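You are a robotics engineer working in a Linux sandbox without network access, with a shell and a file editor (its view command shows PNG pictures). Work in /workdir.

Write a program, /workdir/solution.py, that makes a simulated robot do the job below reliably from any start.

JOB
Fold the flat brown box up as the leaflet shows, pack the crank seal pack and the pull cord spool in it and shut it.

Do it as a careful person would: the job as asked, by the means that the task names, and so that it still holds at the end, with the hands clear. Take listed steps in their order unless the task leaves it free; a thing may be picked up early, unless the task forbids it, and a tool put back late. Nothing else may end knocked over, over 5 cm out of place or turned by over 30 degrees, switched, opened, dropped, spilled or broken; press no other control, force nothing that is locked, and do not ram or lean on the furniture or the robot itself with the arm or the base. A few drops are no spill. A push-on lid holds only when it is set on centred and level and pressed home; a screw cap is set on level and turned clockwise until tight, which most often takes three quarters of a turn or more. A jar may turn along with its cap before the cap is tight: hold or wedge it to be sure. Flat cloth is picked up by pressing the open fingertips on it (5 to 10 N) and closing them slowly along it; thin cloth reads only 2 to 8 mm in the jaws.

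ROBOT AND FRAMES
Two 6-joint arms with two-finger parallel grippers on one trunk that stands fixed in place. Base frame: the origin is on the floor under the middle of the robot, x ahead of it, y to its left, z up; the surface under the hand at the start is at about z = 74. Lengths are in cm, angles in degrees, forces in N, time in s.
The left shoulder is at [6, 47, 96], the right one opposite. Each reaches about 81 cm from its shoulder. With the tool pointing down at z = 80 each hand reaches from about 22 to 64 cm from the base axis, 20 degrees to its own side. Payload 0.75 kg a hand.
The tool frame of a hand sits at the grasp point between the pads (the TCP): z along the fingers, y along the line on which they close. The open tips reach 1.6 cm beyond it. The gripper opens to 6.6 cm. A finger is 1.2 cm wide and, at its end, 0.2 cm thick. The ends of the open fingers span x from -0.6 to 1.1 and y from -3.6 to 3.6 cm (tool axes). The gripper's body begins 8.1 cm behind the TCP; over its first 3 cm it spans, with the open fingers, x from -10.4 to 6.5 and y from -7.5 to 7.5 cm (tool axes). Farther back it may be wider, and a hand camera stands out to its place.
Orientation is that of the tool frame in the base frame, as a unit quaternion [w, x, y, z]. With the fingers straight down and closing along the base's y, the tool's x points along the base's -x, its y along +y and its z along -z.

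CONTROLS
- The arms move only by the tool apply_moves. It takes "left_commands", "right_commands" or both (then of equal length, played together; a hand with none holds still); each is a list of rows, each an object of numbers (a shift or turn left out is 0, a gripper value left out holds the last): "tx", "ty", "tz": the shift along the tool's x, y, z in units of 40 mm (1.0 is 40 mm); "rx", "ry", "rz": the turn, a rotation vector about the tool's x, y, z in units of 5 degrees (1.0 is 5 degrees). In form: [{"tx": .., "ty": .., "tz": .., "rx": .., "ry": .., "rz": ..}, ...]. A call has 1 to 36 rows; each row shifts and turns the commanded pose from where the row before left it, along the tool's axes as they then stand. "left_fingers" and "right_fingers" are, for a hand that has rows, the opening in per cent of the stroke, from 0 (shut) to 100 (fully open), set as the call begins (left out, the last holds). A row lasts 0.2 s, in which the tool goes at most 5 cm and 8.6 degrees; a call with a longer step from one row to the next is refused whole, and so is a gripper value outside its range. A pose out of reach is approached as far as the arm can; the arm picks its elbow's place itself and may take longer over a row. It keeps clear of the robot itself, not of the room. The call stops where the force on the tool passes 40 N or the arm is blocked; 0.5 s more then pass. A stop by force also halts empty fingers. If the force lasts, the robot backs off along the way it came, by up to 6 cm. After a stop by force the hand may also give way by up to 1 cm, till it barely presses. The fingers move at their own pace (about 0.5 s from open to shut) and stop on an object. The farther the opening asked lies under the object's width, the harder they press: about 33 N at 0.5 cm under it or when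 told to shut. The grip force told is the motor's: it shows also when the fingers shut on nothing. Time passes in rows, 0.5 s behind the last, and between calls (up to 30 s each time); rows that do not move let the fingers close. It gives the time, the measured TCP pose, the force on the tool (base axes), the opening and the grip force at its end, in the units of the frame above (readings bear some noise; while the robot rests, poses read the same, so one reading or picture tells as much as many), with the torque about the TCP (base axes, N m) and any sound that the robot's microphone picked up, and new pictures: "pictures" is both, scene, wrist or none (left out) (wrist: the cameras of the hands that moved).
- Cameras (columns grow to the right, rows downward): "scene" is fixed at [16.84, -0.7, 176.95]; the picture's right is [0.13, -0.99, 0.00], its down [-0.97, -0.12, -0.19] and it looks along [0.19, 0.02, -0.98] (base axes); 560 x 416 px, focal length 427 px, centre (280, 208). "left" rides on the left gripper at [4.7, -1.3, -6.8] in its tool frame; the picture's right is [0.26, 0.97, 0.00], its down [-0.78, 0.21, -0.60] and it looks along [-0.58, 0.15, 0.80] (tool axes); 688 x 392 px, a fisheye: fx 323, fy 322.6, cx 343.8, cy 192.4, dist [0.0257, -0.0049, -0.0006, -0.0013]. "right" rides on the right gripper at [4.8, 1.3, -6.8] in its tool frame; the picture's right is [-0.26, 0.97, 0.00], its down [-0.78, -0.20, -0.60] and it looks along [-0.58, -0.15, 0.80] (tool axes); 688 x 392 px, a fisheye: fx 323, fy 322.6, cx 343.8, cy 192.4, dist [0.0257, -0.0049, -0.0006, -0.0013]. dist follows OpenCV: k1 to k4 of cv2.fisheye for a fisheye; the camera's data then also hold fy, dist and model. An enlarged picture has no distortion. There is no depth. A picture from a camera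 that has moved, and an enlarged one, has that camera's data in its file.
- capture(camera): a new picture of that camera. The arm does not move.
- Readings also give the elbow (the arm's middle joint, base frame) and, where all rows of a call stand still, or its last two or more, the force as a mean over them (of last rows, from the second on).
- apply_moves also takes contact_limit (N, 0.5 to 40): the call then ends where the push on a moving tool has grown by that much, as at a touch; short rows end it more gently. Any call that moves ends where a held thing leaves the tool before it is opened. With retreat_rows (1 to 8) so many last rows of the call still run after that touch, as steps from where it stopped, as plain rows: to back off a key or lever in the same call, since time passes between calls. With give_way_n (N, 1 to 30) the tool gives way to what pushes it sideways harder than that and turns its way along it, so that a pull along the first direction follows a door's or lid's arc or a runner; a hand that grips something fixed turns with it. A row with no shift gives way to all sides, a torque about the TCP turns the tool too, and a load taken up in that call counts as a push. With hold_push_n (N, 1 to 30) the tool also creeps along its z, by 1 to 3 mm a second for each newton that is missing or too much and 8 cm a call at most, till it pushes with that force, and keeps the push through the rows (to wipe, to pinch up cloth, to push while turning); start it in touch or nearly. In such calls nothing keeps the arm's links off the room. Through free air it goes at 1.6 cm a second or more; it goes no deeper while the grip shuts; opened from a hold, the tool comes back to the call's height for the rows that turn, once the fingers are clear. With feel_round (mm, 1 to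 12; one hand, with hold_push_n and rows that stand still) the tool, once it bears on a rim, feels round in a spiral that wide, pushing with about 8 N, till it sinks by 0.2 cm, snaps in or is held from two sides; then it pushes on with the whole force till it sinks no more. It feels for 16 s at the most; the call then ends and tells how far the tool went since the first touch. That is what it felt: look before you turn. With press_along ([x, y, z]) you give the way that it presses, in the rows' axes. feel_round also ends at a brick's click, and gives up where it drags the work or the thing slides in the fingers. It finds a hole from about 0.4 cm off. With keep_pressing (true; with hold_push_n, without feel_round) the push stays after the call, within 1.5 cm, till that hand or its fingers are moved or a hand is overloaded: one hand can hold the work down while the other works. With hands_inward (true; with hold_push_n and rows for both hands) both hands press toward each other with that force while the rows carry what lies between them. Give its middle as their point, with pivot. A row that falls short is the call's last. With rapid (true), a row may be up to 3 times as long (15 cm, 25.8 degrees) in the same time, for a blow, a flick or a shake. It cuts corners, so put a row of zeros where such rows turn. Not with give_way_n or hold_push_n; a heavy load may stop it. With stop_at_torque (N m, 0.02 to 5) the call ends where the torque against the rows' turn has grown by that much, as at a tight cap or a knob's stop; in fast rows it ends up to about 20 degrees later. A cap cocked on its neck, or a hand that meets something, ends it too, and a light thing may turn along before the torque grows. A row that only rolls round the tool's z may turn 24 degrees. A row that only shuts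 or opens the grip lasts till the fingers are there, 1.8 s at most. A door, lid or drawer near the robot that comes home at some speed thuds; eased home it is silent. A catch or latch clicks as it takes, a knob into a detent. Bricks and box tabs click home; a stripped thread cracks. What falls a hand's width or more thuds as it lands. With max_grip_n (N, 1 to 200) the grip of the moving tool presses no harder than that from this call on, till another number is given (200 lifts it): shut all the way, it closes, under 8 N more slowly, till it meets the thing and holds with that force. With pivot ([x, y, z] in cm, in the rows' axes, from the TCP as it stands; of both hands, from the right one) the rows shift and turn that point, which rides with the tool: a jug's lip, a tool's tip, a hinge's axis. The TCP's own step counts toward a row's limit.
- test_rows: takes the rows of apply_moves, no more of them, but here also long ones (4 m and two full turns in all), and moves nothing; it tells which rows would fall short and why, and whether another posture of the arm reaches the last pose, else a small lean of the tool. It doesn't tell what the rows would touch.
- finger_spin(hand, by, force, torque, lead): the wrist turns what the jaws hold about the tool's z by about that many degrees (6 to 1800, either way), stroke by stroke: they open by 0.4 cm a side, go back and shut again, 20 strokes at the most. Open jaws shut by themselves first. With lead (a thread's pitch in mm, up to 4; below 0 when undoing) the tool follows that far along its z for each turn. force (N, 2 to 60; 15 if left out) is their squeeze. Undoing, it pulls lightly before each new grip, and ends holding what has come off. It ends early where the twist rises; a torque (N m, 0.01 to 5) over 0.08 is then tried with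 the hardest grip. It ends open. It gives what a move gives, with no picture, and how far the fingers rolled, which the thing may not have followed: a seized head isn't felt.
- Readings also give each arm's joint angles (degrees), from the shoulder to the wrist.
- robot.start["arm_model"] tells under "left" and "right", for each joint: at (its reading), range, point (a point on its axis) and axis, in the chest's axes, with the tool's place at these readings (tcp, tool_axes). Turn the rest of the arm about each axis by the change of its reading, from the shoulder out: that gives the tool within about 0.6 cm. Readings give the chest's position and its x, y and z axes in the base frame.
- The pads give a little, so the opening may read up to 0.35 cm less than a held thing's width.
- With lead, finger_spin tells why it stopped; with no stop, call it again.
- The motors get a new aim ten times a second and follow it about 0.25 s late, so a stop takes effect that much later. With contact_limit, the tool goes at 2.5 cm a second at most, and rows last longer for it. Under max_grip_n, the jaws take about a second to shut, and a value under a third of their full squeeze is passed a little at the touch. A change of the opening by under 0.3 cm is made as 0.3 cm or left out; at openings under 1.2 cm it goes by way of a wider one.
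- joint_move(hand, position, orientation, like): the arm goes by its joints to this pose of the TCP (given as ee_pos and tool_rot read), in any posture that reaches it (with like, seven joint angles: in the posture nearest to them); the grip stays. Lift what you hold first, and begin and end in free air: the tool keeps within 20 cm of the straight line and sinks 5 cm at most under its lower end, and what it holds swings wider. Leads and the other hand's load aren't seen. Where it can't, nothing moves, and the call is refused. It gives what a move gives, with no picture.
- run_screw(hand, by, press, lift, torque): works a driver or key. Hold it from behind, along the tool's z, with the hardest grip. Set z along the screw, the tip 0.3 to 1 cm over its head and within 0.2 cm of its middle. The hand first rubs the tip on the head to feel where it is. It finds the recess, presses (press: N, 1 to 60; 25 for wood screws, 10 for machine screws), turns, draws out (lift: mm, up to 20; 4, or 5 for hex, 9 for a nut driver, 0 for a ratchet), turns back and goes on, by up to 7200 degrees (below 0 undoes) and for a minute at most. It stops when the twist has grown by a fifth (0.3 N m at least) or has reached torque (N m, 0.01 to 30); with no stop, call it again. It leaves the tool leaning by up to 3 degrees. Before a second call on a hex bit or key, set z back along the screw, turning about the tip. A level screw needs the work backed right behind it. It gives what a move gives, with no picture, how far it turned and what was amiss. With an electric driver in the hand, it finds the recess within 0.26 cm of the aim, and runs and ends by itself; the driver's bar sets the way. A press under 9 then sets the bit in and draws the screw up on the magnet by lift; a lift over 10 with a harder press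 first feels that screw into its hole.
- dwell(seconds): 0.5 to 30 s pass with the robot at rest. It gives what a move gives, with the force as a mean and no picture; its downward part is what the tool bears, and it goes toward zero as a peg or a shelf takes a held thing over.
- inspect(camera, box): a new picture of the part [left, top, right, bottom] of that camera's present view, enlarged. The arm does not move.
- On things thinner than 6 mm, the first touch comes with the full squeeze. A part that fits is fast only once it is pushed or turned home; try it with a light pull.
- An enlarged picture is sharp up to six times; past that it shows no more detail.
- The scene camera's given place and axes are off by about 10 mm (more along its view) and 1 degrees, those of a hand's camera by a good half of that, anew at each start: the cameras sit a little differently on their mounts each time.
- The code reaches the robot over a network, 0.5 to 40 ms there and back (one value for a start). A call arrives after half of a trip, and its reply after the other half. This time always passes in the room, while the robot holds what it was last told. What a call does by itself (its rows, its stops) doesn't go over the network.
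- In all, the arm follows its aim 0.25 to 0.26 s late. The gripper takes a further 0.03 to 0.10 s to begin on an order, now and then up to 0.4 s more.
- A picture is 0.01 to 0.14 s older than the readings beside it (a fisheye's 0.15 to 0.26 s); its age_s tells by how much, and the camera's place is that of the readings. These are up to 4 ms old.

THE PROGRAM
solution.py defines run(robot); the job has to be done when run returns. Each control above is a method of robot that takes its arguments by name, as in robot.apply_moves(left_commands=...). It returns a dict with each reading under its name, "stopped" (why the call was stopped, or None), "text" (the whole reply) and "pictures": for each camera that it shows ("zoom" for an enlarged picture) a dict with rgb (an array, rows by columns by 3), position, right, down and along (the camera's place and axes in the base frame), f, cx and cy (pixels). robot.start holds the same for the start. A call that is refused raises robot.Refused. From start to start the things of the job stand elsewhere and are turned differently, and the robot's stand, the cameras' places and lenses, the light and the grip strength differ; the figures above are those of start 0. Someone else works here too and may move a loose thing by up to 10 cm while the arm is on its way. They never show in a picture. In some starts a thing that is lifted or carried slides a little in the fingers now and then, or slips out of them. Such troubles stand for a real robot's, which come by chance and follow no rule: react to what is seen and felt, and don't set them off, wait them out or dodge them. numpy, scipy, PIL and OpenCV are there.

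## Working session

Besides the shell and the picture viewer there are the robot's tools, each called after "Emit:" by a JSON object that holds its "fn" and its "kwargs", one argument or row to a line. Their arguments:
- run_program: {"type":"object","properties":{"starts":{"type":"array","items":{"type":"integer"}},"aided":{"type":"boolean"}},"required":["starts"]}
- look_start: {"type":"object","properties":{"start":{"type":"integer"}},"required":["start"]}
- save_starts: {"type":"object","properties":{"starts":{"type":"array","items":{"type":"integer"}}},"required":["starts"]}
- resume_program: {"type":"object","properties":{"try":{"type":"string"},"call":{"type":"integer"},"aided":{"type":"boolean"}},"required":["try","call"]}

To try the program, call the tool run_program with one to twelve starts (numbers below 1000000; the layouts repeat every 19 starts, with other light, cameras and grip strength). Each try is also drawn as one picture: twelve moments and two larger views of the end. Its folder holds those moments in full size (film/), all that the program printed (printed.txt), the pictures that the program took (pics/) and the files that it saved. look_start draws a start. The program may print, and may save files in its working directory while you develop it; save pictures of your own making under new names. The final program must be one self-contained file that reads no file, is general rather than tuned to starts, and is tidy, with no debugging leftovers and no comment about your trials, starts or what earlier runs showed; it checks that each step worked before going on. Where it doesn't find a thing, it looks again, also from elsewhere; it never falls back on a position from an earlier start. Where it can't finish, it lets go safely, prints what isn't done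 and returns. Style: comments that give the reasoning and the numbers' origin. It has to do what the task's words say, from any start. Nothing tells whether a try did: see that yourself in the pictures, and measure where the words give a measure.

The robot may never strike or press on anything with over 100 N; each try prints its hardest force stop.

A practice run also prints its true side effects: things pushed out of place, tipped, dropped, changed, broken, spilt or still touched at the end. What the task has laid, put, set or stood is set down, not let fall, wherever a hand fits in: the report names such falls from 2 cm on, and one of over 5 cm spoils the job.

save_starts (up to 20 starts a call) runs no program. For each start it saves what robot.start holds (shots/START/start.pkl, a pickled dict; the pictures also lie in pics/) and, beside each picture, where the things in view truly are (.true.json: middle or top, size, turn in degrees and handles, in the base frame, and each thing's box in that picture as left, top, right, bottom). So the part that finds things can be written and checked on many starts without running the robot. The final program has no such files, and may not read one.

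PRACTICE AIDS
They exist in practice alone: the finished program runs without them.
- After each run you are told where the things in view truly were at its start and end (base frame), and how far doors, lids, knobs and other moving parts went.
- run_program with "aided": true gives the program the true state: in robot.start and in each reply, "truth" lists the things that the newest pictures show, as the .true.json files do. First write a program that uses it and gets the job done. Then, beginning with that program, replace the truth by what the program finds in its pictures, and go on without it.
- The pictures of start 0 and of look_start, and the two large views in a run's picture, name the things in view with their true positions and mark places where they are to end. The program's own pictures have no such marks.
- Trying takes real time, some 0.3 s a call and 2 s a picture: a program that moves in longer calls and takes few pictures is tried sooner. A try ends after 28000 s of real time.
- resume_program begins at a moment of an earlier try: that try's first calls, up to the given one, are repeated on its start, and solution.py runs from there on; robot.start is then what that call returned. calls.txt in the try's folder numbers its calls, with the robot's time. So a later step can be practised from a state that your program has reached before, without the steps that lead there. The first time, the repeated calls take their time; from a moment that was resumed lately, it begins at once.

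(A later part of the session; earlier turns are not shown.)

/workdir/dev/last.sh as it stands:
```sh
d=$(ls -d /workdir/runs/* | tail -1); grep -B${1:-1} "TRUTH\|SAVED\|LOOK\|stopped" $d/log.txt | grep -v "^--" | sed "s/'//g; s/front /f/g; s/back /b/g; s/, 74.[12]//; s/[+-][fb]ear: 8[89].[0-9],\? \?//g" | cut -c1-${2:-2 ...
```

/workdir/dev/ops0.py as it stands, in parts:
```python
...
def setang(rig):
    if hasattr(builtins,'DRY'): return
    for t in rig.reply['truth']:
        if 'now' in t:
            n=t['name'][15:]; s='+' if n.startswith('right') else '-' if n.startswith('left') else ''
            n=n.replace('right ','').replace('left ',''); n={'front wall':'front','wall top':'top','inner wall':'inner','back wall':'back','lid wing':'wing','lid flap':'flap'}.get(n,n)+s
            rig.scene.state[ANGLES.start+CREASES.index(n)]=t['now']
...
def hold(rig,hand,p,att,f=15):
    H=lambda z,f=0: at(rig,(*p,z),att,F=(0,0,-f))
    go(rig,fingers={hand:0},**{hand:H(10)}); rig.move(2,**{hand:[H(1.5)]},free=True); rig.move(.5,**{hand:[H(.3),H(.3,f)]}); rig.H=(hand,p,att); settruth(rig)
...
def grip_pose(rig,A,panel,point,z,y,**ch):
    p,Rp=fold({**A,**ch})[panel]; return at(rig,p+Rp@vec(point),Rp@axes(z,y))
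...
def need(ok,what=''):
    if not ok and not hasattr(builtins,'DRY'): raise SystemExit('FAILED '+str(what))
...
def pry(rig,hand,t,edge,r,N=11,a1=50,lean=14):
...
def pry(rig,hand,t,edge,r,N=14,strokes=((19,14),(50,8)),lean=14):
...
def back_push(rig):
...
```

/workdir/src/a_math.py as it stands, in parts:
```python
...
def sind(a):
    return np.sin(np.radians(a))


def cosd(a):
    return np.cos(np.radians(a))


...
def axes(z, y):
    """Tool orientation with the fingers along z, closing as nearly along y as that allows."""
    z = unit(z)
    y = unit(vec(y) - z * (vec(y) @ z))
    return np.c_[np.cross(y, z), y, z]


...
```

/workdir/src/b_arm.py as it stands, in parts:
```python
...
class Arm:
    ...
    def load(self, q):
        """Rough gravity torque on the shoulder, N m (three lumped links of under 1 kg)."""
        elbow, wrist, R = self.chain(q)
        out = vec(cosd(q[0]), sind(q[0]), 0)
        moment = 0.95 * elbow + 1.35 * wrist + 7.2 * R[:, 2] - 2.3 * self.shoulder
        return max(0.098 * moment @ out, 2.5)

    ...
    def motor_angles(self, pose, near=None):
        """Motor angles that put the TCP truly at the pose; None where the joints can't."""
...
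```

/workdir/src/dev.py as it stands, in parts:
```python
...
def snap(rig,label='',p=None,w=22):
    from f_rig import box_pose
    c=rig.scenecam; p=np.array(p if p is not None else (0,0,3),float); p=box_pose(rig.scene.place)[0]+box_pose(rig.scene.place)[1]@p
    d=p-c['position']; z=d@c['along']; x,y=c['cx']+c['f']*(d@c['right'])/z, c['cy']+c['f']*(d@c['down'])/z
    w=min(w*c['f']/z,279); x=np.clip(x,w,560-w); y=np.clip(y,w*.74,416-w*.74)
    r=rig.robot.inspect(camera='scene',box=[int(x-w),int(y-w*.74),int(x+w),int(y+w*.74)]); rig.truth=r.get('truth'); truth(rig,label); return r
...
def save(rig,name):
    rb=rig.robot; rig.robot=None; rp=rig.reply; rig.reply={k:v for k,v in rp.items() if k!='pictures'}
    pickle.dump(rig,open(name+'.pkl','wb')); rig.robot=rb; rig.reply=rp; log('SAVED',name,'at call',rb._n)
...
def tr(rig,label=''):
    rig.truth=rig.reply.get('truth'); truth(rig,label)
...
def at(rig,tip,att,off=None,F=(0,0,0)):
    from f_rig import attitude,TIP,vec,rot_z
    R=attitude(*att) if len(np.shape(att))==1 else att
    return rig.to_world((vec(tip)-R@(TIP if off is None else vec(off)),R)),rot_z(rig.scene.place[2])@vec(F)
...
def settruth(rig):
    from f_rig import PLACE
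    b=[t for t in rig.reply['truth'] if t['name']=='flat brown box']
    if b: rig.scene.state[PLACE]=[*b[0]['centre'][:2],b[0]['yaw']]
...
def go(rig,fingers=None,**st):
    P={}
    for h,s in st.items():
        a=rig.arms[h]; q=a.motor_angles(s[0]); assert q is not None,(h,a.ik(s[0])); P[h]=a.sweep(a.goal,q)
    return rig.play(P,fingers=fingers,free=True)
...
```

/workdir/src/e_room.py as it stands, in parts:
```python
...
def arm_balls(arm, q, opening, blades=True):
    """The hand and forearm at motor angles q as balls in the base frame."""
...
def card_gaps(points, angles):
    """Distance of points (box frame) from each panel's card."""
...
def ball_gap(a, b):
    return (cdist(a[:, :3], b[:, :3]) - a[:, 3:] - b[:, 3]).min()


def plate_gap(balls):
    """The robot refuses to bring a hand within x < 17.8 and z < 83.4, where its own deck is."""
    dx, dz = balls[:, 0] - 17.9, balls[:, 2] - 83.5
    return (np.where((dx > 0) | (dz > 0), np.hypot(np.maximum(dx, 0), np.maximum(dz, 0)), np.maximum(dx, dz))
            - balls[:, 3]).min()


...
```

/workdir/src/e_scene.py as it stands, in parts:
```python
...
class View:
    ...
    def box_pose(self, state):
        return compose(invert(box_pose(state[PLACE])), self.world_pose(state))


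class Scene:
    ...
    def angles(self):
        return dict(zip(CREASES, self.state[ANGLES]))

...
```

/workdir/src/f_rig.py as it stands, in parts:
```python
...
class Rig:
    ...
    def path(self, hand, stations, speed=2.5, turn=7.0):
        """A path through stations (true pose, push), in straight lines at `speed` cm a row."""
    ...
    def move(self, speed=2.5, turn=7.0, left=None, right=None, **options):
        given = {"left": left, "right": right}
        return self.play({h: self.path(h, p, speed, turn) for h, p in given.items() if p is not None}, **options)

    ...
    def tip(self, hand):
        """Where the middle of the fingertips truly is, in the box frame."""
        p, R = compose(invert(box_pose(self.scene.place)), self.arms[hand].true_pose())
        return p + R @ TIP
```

Emit:
{"fn": "resume_program", "kwargs": {
  "try": "042_start1",
  "call": 167,
  "aided": true
}}

```text
start 1: the program ran to its end; ended at 419 s after 14 calls; force stops 0; side effects: pb is still touched; picture: runs/043_start1/film.png
truly, at the start (base frame, cm): flat brown box middle [32.0, 11.5, 74.1], turned 2.0 degrees; crank seal pack middle [30.2, -30.9, 74.9], turned -1.0 degrees; flat brown box inside top [32.0, 11.6, 74.3], turned 2.0 degrees; pull cord spool middle [34.4, -18.1, 75.0], turned -73.0 degrees; flat brown box front wall middle [32.4, 0.9, 74.1], turned to -0.0 degrees (shut 90.0, open 0.0); flat brown box wall top middle [32.4, -2.3, 74.1], turned to -0.0 degrees (shut 90.0, open 0.0); flat brown box left front ear middle [20.8, 0.9, 74.1], turned to -0.0 degrees (shut 90.0, open 0.0); flat brown box left side middle [20.5, 11.1, 74.1], turned to -0.0 degrees (shut 90.0, open 0.0); flat brown box inner wall middle [32.5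, -5.5, 74.1], turned to -0.0 degrees (shut 90.0, open 0.0); flat brown box right front ear middle [43.9, 1.5, 74.1], turned to -0.0 degrees (shut 90.0, open 0.0); flat brown box right side middle [43.6, 11.8, 74.1], turned to -0.0 degrees (shut 90.0, open 0.0); flat brown box back wall middle [31.7, 22.0, 74.1], turned to -0.0 degrees (shut 90.0, open 0.0); flat brown box left back ear middle [20.2, 21.4, 74.1], turned to 0.0 degrees (shut 90.0, open 0.0); flat brown box right back ear middle [43.3, 22.1, 74.1], turned to 0.0 degrees (shut 90.0, open 0.0); flat brown box lid middle [31.4, 32.1, 74.1], turned to 0.0 degrees (shut 90.0, open 0.0); flat brown box left lid wing middle [21.0, 32.1, 74.1], turned to 0.0 degrees (shut 90.0, open 0.0)
truly, at the end (base frame, cm): flat brown box middle [32.0, 2.2, 74.1], turned 0.0 degrees; crank seal pack middle [30.2, -30.9, 74.9], turned -1.0 degrees; flat brown box inside top [32.0, 2.3, 74.3], turned 0.0 degrees; pull cord spool middle [45.6, -29.6, 75.0], turned -73.0 degrees; flat brown box back wall middle [32.1, 12.7, 74.2], turned to 0.3 degrees (shut 90.0, open 0.0); flat brown box wall top middle [32.0, -5.2, 80.1], turned to 69.6 degrees (shut 90.0, open 0.0); flat brown box right back ear middle [37.8, 9.6, 77.0], turned to 88.2 degrees (shut 90.0, open 0.0); flat brown box left back ear middle [26.3, 9.7, 77.1], turned to 87.2 degrees (shut 90.0, open 0.0); flat brown box inner wall middle [32.0, -4.8, 77.3], turned to 108.7 degrees (shut 90.0, open 0.0); flat brown box front wall middle [32.0, -5.5, 77.1], turned to 89.8 degrees (shut 90.0, open 0.0); flat brown box right front ear middle [37.7, -5.2, 77.1], turned to 89.6 degrees (shut 90.0, open 0.0); flat brown box left front ear middle [26.2, -5.1, 77.1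], turned to 89.6 degrees (shut 90.0, open 0.0); flat brown box right side middle [40.7, 2.1, 77.1], turned to 90.0 degrees (shut 90.0, open 0.0); flat brown box left side middle [23.3, 2.2, 77.1], turned to 88.3 degrees (shut 90.0, open 0.0); flat brown box lid middle [32.1, 22.8, 74.2], turned to -0.4 degrees (shut 90.0, open 0.0); flat brown box right lid wing middle [42.5, 23.1, 74.2], turned to 0.3 degrees (shut 90.0, open 0.0)
truly, parts that move: flat brown box front wall turns from 90 (shut) to 0 (open) degrees: -0 at the start, -0 to 90.4 on the way, 89.8 at the end; flat brown box wall top turns from 90 (shut) to 0 (open) degrees: -0 at the start, -0 to 97.3 on the way, 69.6 at the end; flat brown box left front ear turns from 90 (shut) to 0 (open) degrees: -0 at the start, -0 to 91.7 on the way, 89.6 at the end; flat brown box left side turns from 90 (shut) to 0 (open) degrees: -0 at the start, -0 to 90.7 on the way, 88.3 at the end; flat brown box inner wall turns from 90 (shut) to 0 (open) degrees: -0 at the start, -0 to 109.5 on the way, 108.7 at the end; flat brown box right front ear turns from 90 (shut) to 0 (open) degrees: -0 at the start, -0 to 90.6 on the way, 89.6 at the end; flat brown box right side turns from 90 (shut) to 0 (open) degrees: -0 at the start, -0 to 90.2 on the way, 90 at the end; flat brown box back wall turns from 90 (shut) to 0 (open) degrees: -0 at the start, -0 to 0.5 on the way, 0.3 at the end
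```

```bash
cd /workdir; sh dev/last.sh 1 260
```

```text
#2 t400.6 R[-0.   -7.33  1.9 ] e[-0.2   0.34  0.41] F[1 4 1] o1.2
TRUTH pinch ([32.1, 2.2], 0.0, 0) {inner wall: 103.2, fwall: 90.4, wall top: 70.2, +fear: 90.0, -fear: 90.0, -bear: 87.2, +side: 90.1, -side: 88.5}
#3 t402.0 R[-0.   -7.33  2.2 ] e[-0.19  0.24  0.11] F[ 6 11 -4] o1.2
TRUTH (soft, 10.4) ([32.1, 2.2], 0.0, 0) {inner wall: 103.3, fwall: 89.5, wall top: 71.0, -bear: 87.2, +side: 90.0, -side: 88.3}
#4 t403.1 R[-0.   -7.33  2.  ] e[-0.17  0.28  0.32] F[ 1  5 16] o1.2
TRUTH (down, 5, 10.1) ([32.1, 2.2], 0.0, 0) {inner wall: 103.5, fwall: 89.5, wall top: 70.9, -bear: 87.2, +side: 90.0, -side: 88.3}
#5 t404.2 R[-0.   -7.33  1.8 ] e[-0.18  0.27  0.35] F[ 2  5 18] o1.2
TRUTH (down, 10, 10.0) ([32.1, 2.2], 0.0, 0) {inner wall: 103.6, fwall: 89.5, wall top: 70.9, -bear: 87.2, +side: 90.0, -side: 88.3}
#6 t405.4 R[-0.   -7.33  1.6 ] e[-0.19  0.27  0.45] F[ 0  4 18] o1.2
TRUTH (down, 14, 10.6) ([32.1, 2.2], 0.0, 0) {inner wall: 103.8, fwall: 89.5, wall top: 70.8, -bear: 87.2, +side: 90.0, -side: 88.3}
#7 t406.3 R[-0.   -7.33  1.4 ] e[-0.18  0.27  0.43] F[-1  5 20] o1.3
TRUTH (down, 16, 11.7) ([32.1, 2.2], 0.0, 0) {inner wall: 104.0, fwall: 89.5, wall top: 70.7, -bear: 87.2, +side: 90.0, -side: 88.3}
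#8 t408.1 R[-0.   -7.33  1.9 ] e[-0.25  0.1  -0.03] F[ 0  2 -2] o1.0
TRUTH relax ([32.0, 2.1], 0.0, 0) {inner wall: 109.5, fwall: 89.9, wall top: 69.2, -bear: 87.2, +side: 90.0, -side: 88.3}
#9 t409.4 R[-0.   -7.33  1.9 ] e[-0.11  0.01  0.06] F[-1  0 -3] o3.0
TRUTH open ([32.0, 2.2], 0.0, 0) {inner wall: 108.9, fwall: 89.8, wall top: 69.5, -bear: 87.2, +side: 90.0, -side: 88.4}
#10 t410.9 R[-0.   -7.33  9.  ] e[-0.15 -0.02 -0.22] F[-1 -1 -3] o3.0
TRUTH off ([32.0, 2.2], 0.0, 0) {wall top: 69.5, -bear: 87.2, inner wall: 108.9, fwall: 89.8, +side: 90.0, -side: 88.4}
#12 t414.0 R[-0.   -7.1   6.15] e[-0.27 -0.14 -0.  ] F[-3 -3 12] o0.0
TRUTH (top, 4) ([32.0, 2.2], 0.0, 0) {wall top: 69.4, inner wall: 108.9, fwall: 90.0, -bear: 87.2, +side: 90.0, -side: 88.3}
#13 t415.4 R[-0.   -7.1   6.15] e[-0.27 -0.09 -0.01] F[-3 -4 17] o0.0
TRUTH (top, 9) ([32.0, 2.2], 0.0, 0) {wall top: 69.1, inner wall: 109.2, fwall: 90.2, -bear: 87.2, +side: 90.0, -side: 88.3}
#14 t416.9 R[-0.   -7.1   6.15] e[-0.25 -0.14 -0.02] F[ 2  4 25] o0.0
TRUTH (top, 15) ([32.0, 2.2], 0.0, 0) {wall top: 69.6, inner wall: 108.6, fwall: 89.8, -bear: 87.2, +side: 90.0, -side: 88.3}
#15 t418.6 R[-0.  -7.1 10. ] e[-0.27 -0.06 -0.28] F[ 0 -1 -4] o0.0
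TRUTH off ([32.0, 2.2], 0.0, 0) {wall top: 69.6, -bear: 87.2, inner wall: 108.7, fwall: 89.8, +side: 90.0, -side: 88.3}
SAVED fat call 15
```

```bash
cd /workdir; cat > solution.py <<'E'
import sys
sys.path.insert(0,'/workdir/dev')
from ops0 import *
def run(robot):
    rig=load(robot,'042_start1/pre')
    Q=lambda z,f=0: at(rig,(0,-7.33,z),(0,0,0),F=(0,0,-f))
    rig.move(.12,right=[Q(2.1),Q(2.7)],fingers={'right':0},wait=3); tr(rig,'pinch')
    rig.move(.5,right=[Q(2.7)],fingers={'right':0},wait=3,max_grip_n=13); tr(rig,('soft',rig.reply['right_finger_force']))
    for z,f in ((2.5,5),(2.3,10),(2.1,14),(1.8,16)):
        rig.move(.3,right=[Q(z,f)],wait=1); tr(rig,('down',f,rig.reply['right_finger_force']))
    z=rig.tip('right')[2]-.1
    rig.move(.5,right=[Q(z)]); tr(rig,'relax')
    rig.move(.5,right=[Q(z)],fingers={'right':3},wait=2,max_grip_n=200); tr(rig,'open')
    rig.move(1.5,right=[Q(9)]); tr(rig,'off')
    H=lambda z,f=0: at(rig,(0,-7.1,z),(0,0,0),F=(0,0,-f))
    rig.move(1,right=[H(7)],fingers={'right':0},wait=2)
    for f in (4,9,15): rig.move(.4,right=[H(6.15,f)],wait=2); tr(rig,('top',f))
    rig.move(1,right=[H(10)]); tr(rig,'off'); save(rig,'front')
E
```

```text
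(no output)
```

Emit:
{"fn": "resume_program", "kwargs": {
  "try": "042_start1",
  "call": 167,
  "aided": true
}}

```text
start 1: the program ran to its end; ended at 420 s after 14 calls; force stops 0; side effects: pb is still touched; picture: runs/044_start1/film.png
truly, at the start (base frame, cm): flat brown box middle [32.0, 11.5, 74.1], turned 2.0 degrees; crank seal pack middle [30.2, -30.9, 74.9], turned -1.0 degrees; flat brown box inside top [32.0, 11.6, 74.3], turned 2.0 degrees; pull cord spool middle [34.4, -18.1, 75.0], turned -73.0 degrees; flat brown box front wall middle [32.4, 0.9, 74.1], turned to -0.0 degrees (shut 90.0, open 0.0); flat brown box wall top middle [32.4, -2.3, 74.1], turned to -0.0 degrees (shut 90.0, open 0.0); flat brown box left front ear middle [20.8, 0.9, 74.1], turned to -0.0 degrees (shut 90.0, open 0.0); flat brown box left side middle [20.5, 11.1, 74.1], turned to -0.0 degrees (shut 90.0, open 0.0); flat brown box inner wall middle [32.5, -5.5, 74.1], turned to -0.0 degrees (shut 90.0, open 0.0); flat brown box right front ear middle [43.9, 1.5, 74.1], turned to -0.0 degrees (shut 90.0, open 0.0); flat brown box right side middle [43.6, 11.8, 74.1], turned to -0.0 degrees (shut 90.0, open 0.0); flat brown box back wall middle [31.7, 22.0, 74.1], turned to -0.0 degrees (shut 90.0, open 0.0); flat brown box left back ear middle [20.2, 21.4, 74.1], turned to 0.0 degrees (shut 90.0, open 0.0); flat brown box right back ear middle [43.3, 22.1, 74.1], turned to 0.0 degrees (shut 90.0, open 0.0); flat brown box lid middle [31.4, 32.1, 74.1], turned to 0.0 degrees (shut 90.0, open 0.0); flat brown box left lid wing middle [21.0, 32.1, 74.1], turned to 0.0 degrees (shut 90.0, open 0.0)
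truly, at the end (base frame, cm): flat brown box middle [32.0, 2.2, 74.1], turned 0.0 degrees; crank seal pack middle [30.2, -30.9, 74.9], turned -1.0 degrees; flat brown box inside top [32.0, 2.3, 74.3], turned 0.0 degrees; pull cord spool middle [45.6, -29.6, 75.0], turned -73.0 degrees; flat brown box back wall middle [32.1, 12.7, 74.2], turned to 0.4 degrees (shut 90.0, open 0.0); flat brown box wall top middle [32.0, -5.2, 80.0], turned to 83.8 degrees (shut 90.0, open 0.0); flat brown box right back ear middle [37.8, 9.6, 77.0], turned to 88.2 degrees (shut 90.0, open 0.0); flat brown box left back ear middle [26.3, 9.7, 77.1], turned to 87.2 degrees (shut 90.0, open 0.0); flat brown box inner wall middle [32.0, -4.8, 77.2], turned to 95.5 degrees (shut 90.0, open 0.0); flat brown box front wall middle [32.0, -5.5, 77.1], turned to 89.5 degrees (shut 90.0, open 0.0); flat brown box left front ear middle [26.2, -5.1, 77.1], turned to 89.6 degrees (shut 90.0, open 0.0); flat brown box right side middle [40.7, 2.1, 77.1], turned to 90.0 degrees (shut 90.0, open 0.0); flat brown box left side middle [23.3, 2.2, 77.1], turned to 88.9 degrees (shut 90.0, open 0.0); flat brown box lid middle [32.1, 22.8, 74.2], turned to -0.4 degrees (shut 90.0, open 0.0); flat brown box right lid wing middle [42.5, 23.1, 74.2], turned to 0.3 degrees (shut 90.0, open 0.0); flat brown box left lid wing middle [21.7, 23.2, 74.2], turned to 0.3 degrees (shut 90.0, open 0.0)
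truly, parts that move: flat brown box front wall turns from 90 (shut) to 0 (open) degrees: -0 at the start, -0 to 90.4 on the way, 89.5 at the end; flat brown box wall top turns from 90 (shut) to 0 (open) degrees: -0 at the start, -0 to 97.3 on the way, 83.8 at the end; flat brown box left front ear turns from 90 (shut) to 0 (open) degrees: -0 at the start, -0 to 89.6 on the way, 89.6 at the end; flat brown box left side turns from 90 (shut) to 0 (open) degrees: -0 at the start, -0 to 90.6 on the way, 88.9 at the end; flat brown box inner wall turns from 90 (shut) to 0 (open) degrees: -0 at the start, -0 to 110 on the way, 95.5 at the end; flat brown box right front ear turns from 90 (shut) to 0 (open) degrees: -0 at the start, -0 to -0 on the way, -0 at the end; flat brown box right side turns from 90 (shut) to 0 (open) degrees: -0 at the start, -0 to 90.2 on the way, 90 at the end; flat brown box back wall turns from 90 (shut) to 0 (open) degrees: -0 at the start, -0 to 0.9 on the way, 0.4 at the end
```

```bash
cd /workdir; sh dev/last.sh 1 260
```

```text
#2 t401.0 R[-0.   -7.33  2.7 ] e[-0.22  0.1  -0.24] F[  0   4 -10] o0.8
TRUTH pinch ([32.1, 2.2], 0.0, 0) {inner wall: 110.0, fwall: 90.0, wall top: 70.1, -bear: 87.2, +side: 90.0, -side: 88.4}
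#3 t402.4 R[-0.   -7.33  2.7 ] e[-0.22  0.07 -0.22] F[ 4  6 -8] o0.9
TRUTH (soft, 14.0) ([32.1, 2.2], 0.0, 0) {inner wall: 110.0, fwall: 90.0, wall top: 70.1, bwall: 0.6, -bear: 87.2, +side: 90.0, -side: 88.4}
#4 t403.5 R[-0.   -7.33  2.5 ] e[-0.22  0.08 -0.17] F[ 2  7 15] o0.9
TRUTH (down, 5, 14.6) ([32.1, 2.2], 0.0, 0) {inner wall: 104.8, fwall: 89.8, wall top: 75.4, -bear: 87.2, +side: 90.0, -side: 88.6}
#5 t404.6 R[-0.   -7.33  2.3 ] e[-0.19  0.09  0.03] F[ 0  3 14] o0.9
TRUTH (down, 10, 13.9) ([32.1, 2.2], 0.0, 0) {inner wall: 103.9, fwall: 89.8, wall top: 76.3, -bear: 87.2, +side: 90.0, -side: 88.6}
#6 t405.8 R[-0.   -7.33  2.1 ] e[-0.23  0.1   0.14] F[ 0  2 20] o0.9 heard: click, click
TRUTH (down, 14, 14.5) ([32.0, 2.2], 0.0, 0) {inner wall: 99.3, fwall: 89.7, wall top: 81.1, -bear: 87.2, +side: 90.0, -side: 88.8}
#7 t407.2 R[-0.   -7.33  1.8 ] e[-0.23  0.09  0.27] F[ 0  4 20] o0.9
TRUTH (down, 16, 11.6) ([32.0, 2.2], 0.0, 0) {inner wall: 99.3, fwall: 89.7, wall top: 81.1, -bear: 87.2, +side: 90.0, -side: 88.8}
#8 t409.0 R[-0.   -7.33  1.96] e[-0.24  0.1   0.27] F[ 0  3 -7] o0.9
TRUTH relax ([32.0, 2.1], 0.0, 1) {inner wall: 99.3, fwall: 89.7, wall top: 81.1, bwall: 0.9, -bear: 87.2, +side: 90.0, -side: 88.8}
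#9 t410.3 R[-0.   -7.33  1.96] e[-0.08  0.05  0.31] F[ 0  0 -3] o3.0
TRUTH open ([32.0, 2.2], 0.0, 0) {inner wall: 98.5, fwall: 89.6, wall top: 80.7, -bear: 87.2, +side: 90.0, -side: 88.8}
#10 t411.8 R[-0.   -7.33  9.  ] e[-0.23 -0.04 -0.27] F[ 0 -1 -4] o3.0
TRUTH off ([32.0, 2.2], 0.0, 0) {wall top: 80.7, -bear: 87.2, inner wall: 98.5, fwall: 89.6, +side: 90.0, -side: 88.8}
#12 t414.9 R[-0.   -7.1   6.15] e[-0.28 -0.09 -0.1 ] F[ 0  0 11] o0.0
TRUTH (top, 4) ([32.0, 2.2], 0.0, 0) {wall top: 80.8, inner wall: 98.4, fwall: 90.0, -bear: 87.2, +side: 90.0, -side: 88.8}
#13 t416.2 R[-0.   -7.1   6.15] e[-0.25 -0.07 -0.11] F[ 0  1 18] o0.0
TRUTH (top, 9) ([32.0, 2.2], 0.0, 0) {wall top: 81.0, inner wall: 98.2, fwall: 90.4, -bear: 87.2, +side: 90.0, -side: 88.8}
#14 t417.8 R[-0.   -7.1   6.15] e[-0.25 -0.06 -0.12] F[ 4  6 24] o0.0
TRUTH (top, 15) ([32.0, 2.2], 0.0, 0) {wall top: 83.4, inner wall: 95.8, fwall: 90.3, -bear: 87.2, +side: 90.0, -side: 88.9}
#15 t419.5 R[-0.  -7.1 10. ] e[-0.32 -0.04 -0.26] F[-1 -1 -4] o0.0
TRUTH off ([32.0, 2.2], 0.0, 0) {wall top: 83.8, -bear: 87.2, inner wall: 95.5, fwall: 89.5, +side: 90.0, -side: 88.9}
SAVED fat call 15
```

```bash
cd /workdir
cat > dev/s1.py <<'E'
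import sys; sys.path.insert(0,'/workdir/dev')
from ops0 import *
class R: start={}
rig=load(R,'040_start1/e'); A=rig.scene.angles; print(rig.scene.place,{k:round(v) for k,v in A.items()})
for back in (38,55,70):
  A['back']=back
  for s in (1,-1):
    nm='wing'+'+-'[s<0]
    for tilt in (0,15,30,45):
      for flip in (1,-1):
        out=[]
        for e in (0,40,80,120,150):
            P=grip_pose(rig,A,nm,(s*11.6,23.3,0),(-s*sind(tilt),-cosd(tilt),0),(0,0,flip),**{nm:e})[0]
            a=rig.arms['left']; q=a.motor_angles(P)
            if q is None: out=None; break
            b=arm_balls(a,q,.2); B=box_pose(rig.scene.place); g=card_gaps((b[:,:3]-B[0])@B[1],{**A,nm:e})
            gb={k:(v-b[:,3]).min() for k,v in g.items() if k!=nm}; k=min(gb,key=gb.get)
            out.append((np.round(q).astype(int),k,gb[k],plate_gap(b),(b[:,2]-b[:,3]).min()-TABLE))
        if out:
            Q=np.array([o[0] for o in out])
            print(back,s,tilt,flip,'q4',Q[:,3],'q5',Q[:,4],'q6',Q[:,5],'gap',[(o[1][:4],round(o[2],1)) for o in out[-2:]],'pl %.1f tb %.1f'%(min(o[3] for o in out),min(o[4] for o in out)))
E
python3 dev/s1.py | sed 's/np.float64//g'
```

```text
[31.9  2.   0. ] {'front': 90, 'top': 70, 'inner': 108, 'back': 38, 'lid': 0, 'flap': 21, 'side+': 90, 'front ear+': 90, 'back ear+': 89, 'wing+': 0, 'side-': 88, 'front ear-': 90, 'back ear-': 89, 'wing-': 0}
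38 1 0 1 q4 [-74 -73 -75 -77 -79] q5 [54 54 53 52 51] q6 [-140 -103  -63  -20   13] gap [('flap', (-1.3)), ('flap', (-1.3))] pl 14.9 tb 9.5
38 1 0 -1 q4 [-73 -73 -74 -77 -79] q5 [55 54 53 51 51] q6 [  38   75  115  159 -167] gap [('flap', (-1.1)), ('flap', (-1.2))] pl 14.3 tb 9.5
38 1 15 1 q4 [-60 -53 -52 -65 -90] q5 [70 63 50 36 33] q6 [-151 -122  -87  -37   17] gap [('flap', (-0.5)), ('flap', (-1.3))] pl 12.8 tb 9.4
38 1 15 -1 q4 [-60 -53 -51 -65 -91] q5 [71 64 50 35 32] q6 [  28   56   91  141 -163] gap [('flap', (0.0)), ('flap', (-1.3))] pl 12.2 tb 9.4
38 1 30 1 q4 [ -53  -39  -30  -33 -119] q5 [87 77 55 25 13] q6 [-158 -135 -110  -75   37] gap [('flap', (0.5)), ('flap', (-1.2))] pl 10.9 tb 9.0
38 1 30 -1 q4 [ -53  -39  -30  -31 -123] q5 [88 77 55 25 12] q6 [  21   44   69  103 -140] gap [('flap', (0.9)), ('flap', (-1.0))] pl 10.3 tb 8.7
38 1 45 1 q4 [-50 -30 -14  10 123] q5 [105  93  66  29  14] q6 [-164 -142 -125 -122  144] gap [('lid', (2.3)), ('flap', (-1.3))] pl 9.1 tb 7.9
38 1 45 -1 q4 [-50 -31 -14  11 121] q5 [106  94  66  29  15] q6 [ 15  37  54  56 -35] gap [('lid', (2.3)), ('flap', (-1.2))] pl 8.4 tb 7.5
38 -1 0 1 q4 [-109 -103  -97  -93  -92] q5 [45 42 42 44 46] q6 [-112 -162  151  111   84] gap [('flap', (-1.1)), ('flap', (-1.2))] pl 0.8 tb 9.5
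38 -1 0 -1 q4 [-106 -103  -98  -95  -94] q5 [45 43 43 45 46] q6 [ 67  19 -26 -67 -94] gap [('flap', (-1.3)), ('flap', (-1.3))] pl 1.4 tb 9.5
38 -1 15 1 q4 [-153 -120  -68  -63  -67] q5 [43 18 27 43 52] q6 [ -86 -163  113   79   60] gap [('flap', (0.0)), ('flap', (-1.3))] pl 0.1 tb 9.4
38 -1 15 -1 q4 [-149 -118  -70  -64  -67] q5 [43 19 28 43 52] q6 [  93   17  -64  -99 -118] gap [('flap', (-0.5)), ('flap', (-1.3))] pl 0.2 tb 9.4
38 -1 30 1 q4 [157  88 -23 -41 -50] q5 [55 10 29 52 64] q6 [-68 -26  62  55  46] gap [('flap', (0.9)), ('flap', (-1.0))] pl -0.8 tb 8.7
38 -1 30 -1 q4 [161  93 -24 -41 -51] q5 [53  9 28 51 63] q6 [ 113  151 -116 -123 -133] gap [('flap', (0.5)), ('flap', (-1.2))] pl -0.5 tb 9.0
38 -1 45 1 q4 [121  65   1 -27 -40] q5 [65 32 42 64 77] q6 [-63 -15  34  42  38] gap [('lid', (2.3)), ('flap', (-1.2))] pl -2.0 tb 7.5
38 -1 45 -1 q4 [123  66   1 -27 -40] q5 [65 31 42 64 77] q6 [ 117  166 -145 -138 -142] gap [('lid', (2.3)), ('flap', (-1.3))] pl -1.6 tb 7.9
55 1 0 -1 q4 [-47 -45 -45 -47 -49] q5 [49 49 48 45 43] q6 [  4  40  78 119 152] gap [('flap', (-1.1)), ('flap', (-1.2))] pl 16.9 tb 12.8
55 1 15 -1 q4 [-43 -33 -24 -21 -30] q5 [69 68 57 40 27] q6 [  1  28  57  92 130] gap [('flap', (0.0)), ('flap', (-1.3))] pl 15.1 tb 12.7
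55 1 30 -1 q4 [-42 -26 -10   4  18] q5 [89 87 71 45 21] q6 [-2 21 45 65 77] gap [('flap', (0.9)), ('flap', (-1.0))] pl 13.2 tb 12.6
55 1 45 -1 q4 [-44 -22   0  22  54] q5 [109 110  88  56  33] q6 [-6 16 39 47 35] gap [('lid', (2.3)), ('flap', (-1.2))] pl 10.0 tb 12.5
55 -1 0 -1 q4 [-59 -55 -53 -53 -55] q5 [27 28 31 33 33] q6 [   0  -46  -87 -124 -149] gap [('flap', (-1.3)), ('flap', (-1.3))] pl 3.8 tb 12.8
55 -1 30 1 q4 [ 95  30   0 -21 -35] q5 [24 36 52 65 69] q6 [ 0 33 34 24 15] gap [('flap', (0.9)), ('flap', (-1.0))] pl 3.6 tb 12.6
55 -1 45 1 q4 [ 92  40   8 -15 -31] q5 [47 52 68 81 86] q6 [-11  18  25  19  12] gap [('lid', (2.3)), ('flap', (-1.2))] pl 3.3 tb 12.5
55 -1 45 -1 q4 [ 92  40   8 -15 -31] q5 [46 52 68 81 86] q6 [ 171 -162 -154 -160 -168] gap [('lid', (2.3)), ('flap', (-1.3))] pl 3.4 tb 12.5
70 1 0 1 q4 [-23 -22 -21 -22 -22] q5 [56 57 56 54 52] q6 [ 156 -167 -130  -90  -59] gap [('flap', (-1.3)), ('flap', (-1.3))] pl 19.4 tb 14.7
70 1 0 -1 q4 [-22 -22 -21 -21 -22] q5 [57 58 57 54 52] q6 [-24  12  49  88 120] gap [('flap', (-1.1)), ('flap', (-1.2))] pl 19.1 tb 14.7
70 1 15 1 q4 [-28 -18  -8  -2  -1] q5 [76 80 73 58 45] q6 [ 159 -172 -141 -109  -81] gap [('flap', (-0.5)), ('flap', (-1.3))] pl 18.1 tb 14.6
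70 1 15 -1 q4 [-28 -18  -8  -1   0] q5 [77 81 74 58 45] q6 [-21   8  38  70  97] gap [('flap', (0.0)), ('flap', (-1.3))] pl 17.3 tb 14.6
70 1 30 -1 q4 [-33 -16   0  14  25] q5 [ 97 106  93  68  46] q6 [-21   5  34  57  72] gap [('flap', (0.9)), ('flap', (-1.0))] pl 13.8 tb 14.5
70 -1 0 1 q4 [-18 -17 -18 -19 -20] q5 [38 41 43 44 44] q6 [130  88  50  15 -11] gap [('flap', (-1.1)), ('flap', (-1.2))] pl 5.6 tb 14.7
70 -1 0 -1 q4 [-19 -18 -18 -19 -20] q5 [39 41 42 43 43] q6 [ -48  -90 -128 -164  169] gap [('flap', (-1.3)), ('flap', (-1.3))] pl 5.6 tb 14.7
70 -1 15 1 q4 [ 14   8  -2 -14 -23] q5 [30 46 58 64 63] q6 [93 60 35 10 -7] gap [('flap', (0.0)), ('flap', (-1.3))] pl 5.5 tb 14.6
70 -1 30 1 q4 [ 49  24   6 -11 -24] q5 [36 57 74 82 81] q6 [52 42 27  8 -7] gap [('flap', (0.9)), ('flap', (-1.0))] pl 5.4 tb 14.5
70 -1 45 1 q4 [ 66  33  12  -9 -25] q5 [ 50  71  90 101  99] q6 [27 32 24  7 -7] gap [('lid', (2.3)), ('flap', (-1.2))] pl 5.3 tb 14.4
```

```bash
cd /workdir; cat dev/dry.py; cat >> dev/ops0.py <<'E'
def wing_grip(rig,A,s,e,tilt,flip,back=0,**ch):
    nm='wing'+'+-'[s<0]; z=vec(-s*sind(tilt),-cosd(tilt),0)
    return grip_pose(rig,A,nm,vec(s*12.2,24.0,0)-back*z,z,(0,0,flip),**{nm:e},**ch)
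def wing_pinch(rig,A,s,e,tilt,flip,back=0,rho=3.4,v=23.3,**ch):
    g=(180-e)/2; b=vec(-s*cosd(g),0,sind(g)); y=vec(s*sind(g),0,cosd(g))*flip; z=vec(0,-cosd(tilt),0)+b*sind(tilt)
    R=axes(z,y); x=max((-.08,.9),key=lambda x:(R@vec(x,0,0))@b)
    p=vec(s*8.2,v,0)+b*(rho*cosd(g)-.15*sind(g)-back)-R@vec(x,0,1.6)
    return grip_pose(rig,A,'lid',p,z,y,**ch),2*(rho*sind(g)+.15*cosd(g))
def flap_grip(rig,A,e,tilt,flip,back=0,u=0,**ch):
    z=vec(sind(tilt),-cosd(tilt),0)
    return grip_pose(rig,A,'flap',vec(u,32.0,0)-back*z,z,(0,0,flip),flap=e,**ch)
def check(rig,hand,seq,skip=(),other=None):
    out=[]; a=rig.arms[hand]; B=box_pose(rig.scene.place); q=None
    for P,op,A in seq:
        q=a.motor_angles(P[0],q)
        if q is None: return None
        b=arm_balls(a,q,op); g=card_gaps((b[:,:3]-B[0])@B[1],A)
        gb={k:(v-b[:,3])[(b[:,3]>0) if k in skip else slice(None)].min() for k,v in g.items()}; k=min(gb,key=gb.get)
        out.append((q,k,gb[k],plate_gap(b),(b[:,2]-b[:,3]).min()-TABLE,ball_gap(b,other) if other is not None else 99))
    Q=np.round([o[0] for o in out]).astype(int); w=min(out,key=lambda o:o[2])
    return 'q3>%d q4 %s q5 %s q6 %s gap %s %.1f pl %.1f tb %.1f oth %.1f'%(Q[:,2].min(),Q[:,3],Q[:,4],Q[:,5],w[1],w[2],min(o[3] for o in out),min(o[4] for o in out),min(o[5] for o in out))
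E
cat > dev/s1.py <<'E'
import sys; sys.path.insert(0,'/workdir/dev')
from ops0 import *
class R: start={}
rig=load(R,'040_start1/e'); A=rig.scene.angles; rig.scene.state[PLACE]=(37,3,0)
a=rig.arms['right']; oth=arm_balls(a,a.motor_angles(at(rig,(0,-1,.3),(0,20,0))[0]),0)
for s in (1,-1):
    nm='wing'+'+-'[s<0]
    for tilt in (10,25,40,55):
      for flip in (1,-1):
        r=check(rig,'left',[(wing_grip(rig,A,s,e,tilt,flip),.2,{**A,nm:e}) for e in (0,30,60,90,115)],(nm,),oth)
        if r: print('grip',s,tilt,flip,r)
    for tilt in (10,25,40,55):
      for flip in (1,-1):
        r=check(rig,'left',[(*wing_pinch(rig,A,s,e,tilt,flip),{**A,nm:e}) for e in (65,110,155)],(nm,'lid'),oth)
        if r: print('pinch',s,tilt,flip,r)
A['wing+']=A['wing-']=90
for tilt in (0,25,50):
      for flip in (1,-1):
        r=check(rig,'left',[(flap_grip(rig,A,e,tilt,flip),.2,{**A,'flap':e}) for e in (20,50,80,105,125)],('flap',),oth)
        if r: print('flap',tilt,flip,r)
E
python3 dev/s1.py
```

```text
"""dry run of solution.py: the arms follow perfectly, no pictures"""
import sys,runpy,builtins,os,numpy as np
sys.path.insert(0,'/workdir/src')
os.makedirs('/tmp/dry',exist_ok=True); os.chdir('/tmp/dry')
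import dev,f_rig
from f_rig import *
class RB:
    start={'time_s':0,'text':'','stopped':None}; _n=0
    def apply_moves(s,**k): s._n+=1; s.k=k; return {'time_s':0,'text':'','stopped':None}
    k={}
    def dwell(s,**k): return {'time_s':0,'text':'','stopped':None}
def take(self,reply):
    self.reply=reply
    for h,a in self.arms.items():
        a.q=a.goal.copy(); a.read_pose=a.fk(a.q)
        if h+'_fingers' in self.robot.k: a.opening=self.robot.k[h+'_fingers']*.066
Rig.take=take; Arm.learn_lag=lambda *a:None
def tracer(rig,paths):
    from f_rig import arm_balls
    n=len(next(iter(paths.values()))); worst=(99,);pl=99
    for i in range(n):
        B={h:arm_balls(a,paths[h][i][0] if h in paths else a.goal,a.opening) for h,a in rig.arms.items()}
        worst=min(worst,(ball_gap(B['left'],B['right']),)); pl=min(pl,*[plate_gap(b) for b in B.values()])
    if worst[0]<1.5 or pl<.5 or '-v' in sys.argv: print('#',rig.robot._n,n,'hands %.1f plate %.1f'%(worst[0],pl),{h:(rig.tip(h).round(1).tolist(),rig.arms[h].q.round().astype(int).tolist()) for h in paths})
builtins.trace=tracer
for n in 'snap tr save settruth look truth'.split(): setattr(builtins,n,lambda *a,**k:None)
builtins.log=print; builtins.DRY=True
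runpy.run_path('/workdir/solution.py')['run'](RB())
print('dry ok')
grip 1 10 1 q3>90 q4 [-60 -56 -54 -56 -62] q5 [71 68 61 53 47] q6 [-154 -130 -103  -72  -41] gap flap -0.3 pl 19.7 tb 9.9 oth 16.0
grip 1 10 -1 q3>88 q4 [-59 -55 -54 -56 -62] q5 [72 68 62 53 47] q6 [ 25  49  75 106 137] gap flap 0.2 pl 19.6 tb 9.9 oth 16.0
grip 1 25 1 q3>72 q4 [-53 -44 -37 -35 -41] q5 [89 84 71 53 36] q6 [-162 -141 -119  -94  -66] gap flap 1.3 pl 19.4 tb 9.6 oth 16.0
grip 1 25 -1 q3>69 q4 [-53 -44 -37 -34 -40] q5 [90 84 71 53 36] q6 [ 17  37  60  85 112] gap flap 1.7 pl 19.3 tb 9.4 oth 16.0
grip 1 40 1 q3>48 q4 [-52 -37 -24 -15  -9] q5 [110 103  84  59  35] q6 [-170 -149 -129 -113 -100] gap flap 2.9 pl 18.9 tb 8.6 oth 15.7
grip 1 40 -1 q3>43 q4 [-52 -37 -24 -15  -8] q5 [111 104  85  60  35] q6 [ 8 29 50 66 78] gap lid 3.0 pl 18.8 tb 8.3 oth 14.6
pinch 1 10 -1 q3>105 q4 [-72 -68 -64] q5 [68 69 68] q6 [-16   2  21] gap flap -0.1 pl 21.4 tb 7.8 oth 17.8
pinch 1 25 -1 q3>90 q4 [-75 -67 -58] q5 [84 85 85] q6 [-13   0  16] gap flap 0.7 pl 22.7 tb 3.5 oth 17.8
pinch 1 40 -1 q3>72 q4 [-78 -67 -56] q5 [ 98 101 102] q6 [-13  -2  10] gap flap 1.1 pl 23.9 tb -0.5 oth 17.7
grip -1 10 -1 q3>135 q4 [-114 -101  -82  -70  -66] q5 [44 35 35 41 47] q6 [ 76  26 -24 -63 -87] gap flap -0.3 pl 3.8 tb 9.9 oth 16.3
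grip -1 25 -1 q3>125 q4 [-158 -142  -46  -40  -43] q5 [46 13 19 38 52] q6 [ 102   51  -70  -98 -112] gap flap 1.3 pl 1.2 tb 9.6 oth 16.2
grip -1 40 1 q3>113 q4 [154 105  13 -15 -26] q5 [62 21 26 47 63] q6 [-64 -34  42  54  50] gap lid 3.0 pl -1.2 tb 8.3 oth 14.6
grip -1 55 1 q3>102 q4 [122  82  30   0 -16] q5 [72 42 42 60 76] q6 [-63 -25  20  38  40] gap lid 3.1 pl -2.6 tb 6.9 oth 10.7
pinch -1 10 1 q3>150 q4 [-100 -103 -103] q5 [57 52 47] q6 [-49 -73 -99] gap flap -0.1 pl 2.0 tb 7.8 oth 18.1
pinch -1 10 -1 q3>147 q4 [ -98 -100  -99] q5 [56 52 47] q6 [126 102  78] gap flap -0.1 pl 6.8 tb 9.9 oth 17.7
pinch -1 25 1 q3>155 q4 [-116 -131 -140] q5 [74 67 53] q6 [-25 -47 -70] gap flap 0.7 pl -2.5 tb 3.5 oth 18.1
pinch -1 25 -1 q3>155 q4 [-115 -128 -135] q5 [72 64 51] q6 [150 129 106] gap flap -0.0 pl 4.5 tb 8.9 oth 17.9
pinch -1 40 -1 q3>156 q4 [-124 -149 -170] q5 [95 90 69] q6 [167 145 124] gap flap 0.7 pl 1.2 tb 6.2 oth 18.1
flap 25 -1 q3>85 q4 [-59  21  36  44  51] q5 [ 22  40  70  92 106] q6 [ 22 -58 -66 -63 -58] gap wing- 2.3 pl 10.4 tb 9.0 oth 2.2
flap 50 1 q3>109 q4 [149  79  65  64  66] q5 [25 38 62 79 91] q6 [-22  58  84  99 110] gap wing- -0.1 pl 2.5 tb 8.0 oth 8.5
```

```bash
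cd /workdir; cat >> dev/ops0.py <<'E'
def slide_front(rig,place):
    Q=lambda z: at(rig,(0,-7.33,z),(0,0,0))
    go(rig,right=Q(9),fingers={'right':3}); rig.move(1.5,right=[Q(3.5)],free=True); rig.move(1,right=[Q(3.5)],fingers={'right':0},wait=2)
    rig.scene.state[PLACE]=place; rig.move(1,3,right=[Q(3.5)],wait=1); rig.move(1,right=[Q(3.5)],fingers={'right':3},wait=2)
    rig.move(2,right=[Q(10)]); settruth(rig); tr(rig,'slid')
def wing(rig,s,t1,f1,t2,f2,top=115,end=158):
    nm='wing'+'+-'[s<0]; A=rig.scene.angles; G=lambda e,back=0: wing_grip(rig,A,s,e,t1,f1,back); e0=A[nm]
    go(rig,left=G(e0,7),fingers={'left':4}); rig.move(1.5,left=[G(e0)],free=True); rig.move(1,left=[G(e0)],fingers={'left':0},wait=2); tr(rig,'gripped')
    rig.move(.8,left=[G(e) for e in np.linspace(e0,top,9)[1:]],wait=12); tr(rig,'in')
    rig.move(.8,left=[G(e) for e in np.linspace(top,68,4)[1:]]); rig.move(1,left=[G(68)],fingers={'left':3},wait=1); rig.move(2,left=[G(68,8)]); tr(rig,'off'); settruth(rig); setang(rig)
    A=rig.scene.angles; e0=A[nm] if A[nm]>10 else 65; P=lambda e,back=0,v=23.3: wing_pinch(rig,A,s,e,t2,f2,back,v=v)
    go(rig,left=P(e0,4,28)[0],fingers={'left':6.6}); rig.move(1.5,left=[P(e0,4)[0],P(e0)[0]],free=True); tr(rig,'ready')
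    for e in np.linspace(e0,end,5)[1:]: rig.move(.8,left=[P(e)[0]],fingers={'left':P(e)[1]},wait=1 if e<end else 16); tr(rig,round(e))
    rig.move(1,left=[P(110)[0]],fingers={'left':6.6}); rig.move(1.5,left=[P(100,3)[0],P(100,4,29)[0]]); tr(rig,'off'); settruth(rig); setang(rig)
E
cat > solution.py <<'E'
import sys
sys.path.insert(0,'/workdir/dev')
from ops0 import *
def run(robot):
    rig=load(robot,'044_start1/front'); setang(rig)
    go(rig,left=at(rig,(0,25,12),(0,-20,0)))
    H=lambda z,f=0: at(rig,(0,-7.1,z),(0,0,0),F=(0,0,-f))
    rig.move(1,right=[H(7)]); rig.move(.4,right=[H(6.1,24)],wait=6); tr(rig,'top'); rig.move(1,right=[H(6.2),H(9)])
    slide_front(rig,(37.5,2,0))
    hold(rig,'right',(0,-1),(0,15,0),20)
    pry(rig,'left',1,32.67,5.5,N=10,strokes=[(45,4)]*3,done=lambda A:A['flap']>5); need(rig.scene.angles['flap']>5)
    back_push(rig); save(rig,'back')
    if hasattr(builtins,'DRY'): rig.scene.state[ANGLES.start+CREASES.index('back')]=38
    wing(rig,1,25,-1,20,-1); save(rig,'w1')
    wing(rig,-1,15,-1,15,-1); snap(rig,p=(0,12,6)); save(rig,'e')
E
python3 dev/dry.py
```

```text
dry ok
```

Emit:
{"fn": "resume_program", "kwargs": {
  "try": "044_start1",
  "call": 181,
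  "aided": true
}}

```text
start 1: the program crashed; ended at 521 s after 46 calls; force stops 0; side effects: none; picture: runs/045_start1/film.png
truly, at the start (base frame, cm): flat brown box middle [32.0, 11.5, 74.1], turned 2.0 degrees; crank seal pack middle [30.2, -30.9, 74.9], turned -1.0 degrees; flat brown box inside top [32.0, 11.6, 74.3], turned 2.0 degrees; pull cord spool middle [34.4, -18.1, 75.0], turned -73.0 degrees; flat brown box front wall middle [32.4, 0.9, 74.1], turned to -0.0 degrees (shut 90.0, open 0.0); flat brown box wall top middle [32.4, -2.3, 74.1], turned to -0.0 degrees (shut 90.0, open 0.0); flat brown box left front ear middle [20.8, 0.9, 74.1], turned to -0.0 degrees (shut 90.0, open 0.0); flat brown box left side middle [20.5, 11.1, 74.1], turned to -0.0 degrees (shut 90.0, open 0.0); flat brown box inner wall middle [32.5, -5.5, 74.1], turned to -0.0 degrees (shut 90.0, open 0.0); flat brown box right front ear middle [43.9, 1.5, 74.1], turned to -0.0 degrees (shut 90.0, open 0.0); flat brown box right side middle [43.6, 11.8, 74.1], turned to -0.0 degrees (shut 90.0, open 0.0); flat brown box back wall middle [31.7, 22.0, 74.1], turned to -0.0 degrees (shut 90.0, open 0.0); flat brown box left back ear middle [20.2, 21.4, 74.1], turned to 0.0 degrees (shut 90.0, open 0.0); flat brown box right back ear middle [43.3, 22.1, 74.1], turned to 0.0 degrees (shut 90.0, open 0.0); flat brown box lid middle [31.4, 32.1, 74.1], turned to 0.0 degrees (shut 90.0, open 0.0); flat brown box left lid wing middle [21.0, 32.1, 74.1], turned to 0.0 degrees (shut 90.0, open 0.0)
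truly, at the end (base frame, cm): flat brown box middle [37.0, 1.0, 74.1], turned 8.0 degrees; crank seal pack middle [30.2, -30.9, 74.9], turned -1.0 degrees; flat brown box inside top [37.0, 1.1, 74.3], turned 8.0 degrees; pull cord spool middle [45.6, -29.6, 75.0], turned -73.0 degrees; flat brown box inner wall middle [38.0, -5.9, 77.2], turned to 95.8 degrees (shut 90.0, open 0.0); flat brown box front wall middle [38.1, -6.7, 77.1], turned to 89.5 degrees (shut 90.0, open 0.0); flat brown box wall top middle [38.0, -6.3, 80.0], turned to 83.4 degrees (shut 90.0, open 0.0); flat brown box left side middle [28.4, -0.2, 77.1], turned to 88.9 degrees (shut 90.0, open 0.0); flat brown box left front ear middle [32.3, -7.1, 77.1], turned to 89.6 degrees (shut 90.0, open 0.0); flat brown box right side middle [45.6, 2.1, 77.1], turned to 89.9 degrees (shut 90.0, open 0.0); flat brown box left back ear middle [30.3, 7.5, 77.1], turned to 88.3 degrees (shut 90.0, open 0.0); flat brown box right back ear middle [41.7, 9.0, 77.1], turned to 89.0 degrees (shut 90.0, open 0.0); flat brown box back wall middle [35.6, 10.9, 75.9], turned to 36.1 degrees (shut 90.0, open 0.0); flat brown box lid flap middle [33.2, 28.3, 84.5], turned to 3.7 degrees (shut 90.0, open 0.0); flat brown box left lid wing middle [25.3, 18.0, 82.3], turned to 59.6 degrees (shut 90.0, open 0.0); flat brown box lid middle [34.4, 19.7, 80.5], turned to -12.3 degrees (shut 90.0, open 0.0)
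truly, parts that move: flat brown box front wall turns from 90 (shut) to 0 (open) degrees: -0 at the start, -0 to 90.4 on the way, 89.5 at the end; flat brown box wall top turns from 90 (shut) to 0 (open) degrees: -0 at the start, -0 to 97.3 on the way, 83.4 at the end; flat brown box left front ear turns from 90 (shut) to 0 (open) degrees: -0 at the start, -0 to 89.6 on the way, 89.6 at the end; flat brown box left side turns from 90 (shut) to 0 (open) degrees: -0 at the start, -0 to 90.6 on the way, 88.9 at the end; flat brown box inner wall turns from 90 (shut) to 0 (open) degrees: -0 at the start, -0 to 110 on the way, 95.8 at the end; flat brown box right front ear turns from 90 (shut) to 0 (open) degrees: -0 at the start, -0 to -0 on the way, -0 at the end; flat brown box right side turns from 90 (shut) to 0 (open) degrees: -0 at the start, -0 to 90.2 on the way, 89.9 at the end; flat brown box back wall turns from 90 (shut) to 0 (open) degrees: -0 at the start, -0 to 90.4 on the way, 36.1 at the end
Traceback (most recent call last):
  File "solution.py", line 15, in run
    wing(rig,-1,15,-1,15,-1); snap(rig,p=(0,12,6)); save(rig,'e')
    ~~~~^^^^^^^^^^^^^^^^^^^^
  File "/workdir/dev/ops0.py", line 316, in wing
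    go(rig,left=P(e0,4,28)[0],fingers={'left':6.6}); rig.move(1.5,left=[P(e0,4)[0],P(e0)[0]],free=True); tr(rig,'ready')
    ~~^^^^^^^^^^^^^^^^^^^^^^^^^^^^^^^^^^^^^^^^^^^^^
  File "/workdir/src/dev.py", line 78, in go
    a=rig.arms[h]; q=a.motor_angles(s[0]); assert q is not None,(h,a.ik(s[0])); P[h]=a.sweep(a.goal,q)
                                                  ^^^^^^^^^^^^^
AssertionError: ('left', array([   4.07,   45.28,  161.29, -104.93,   85.55,  178.52]))
```

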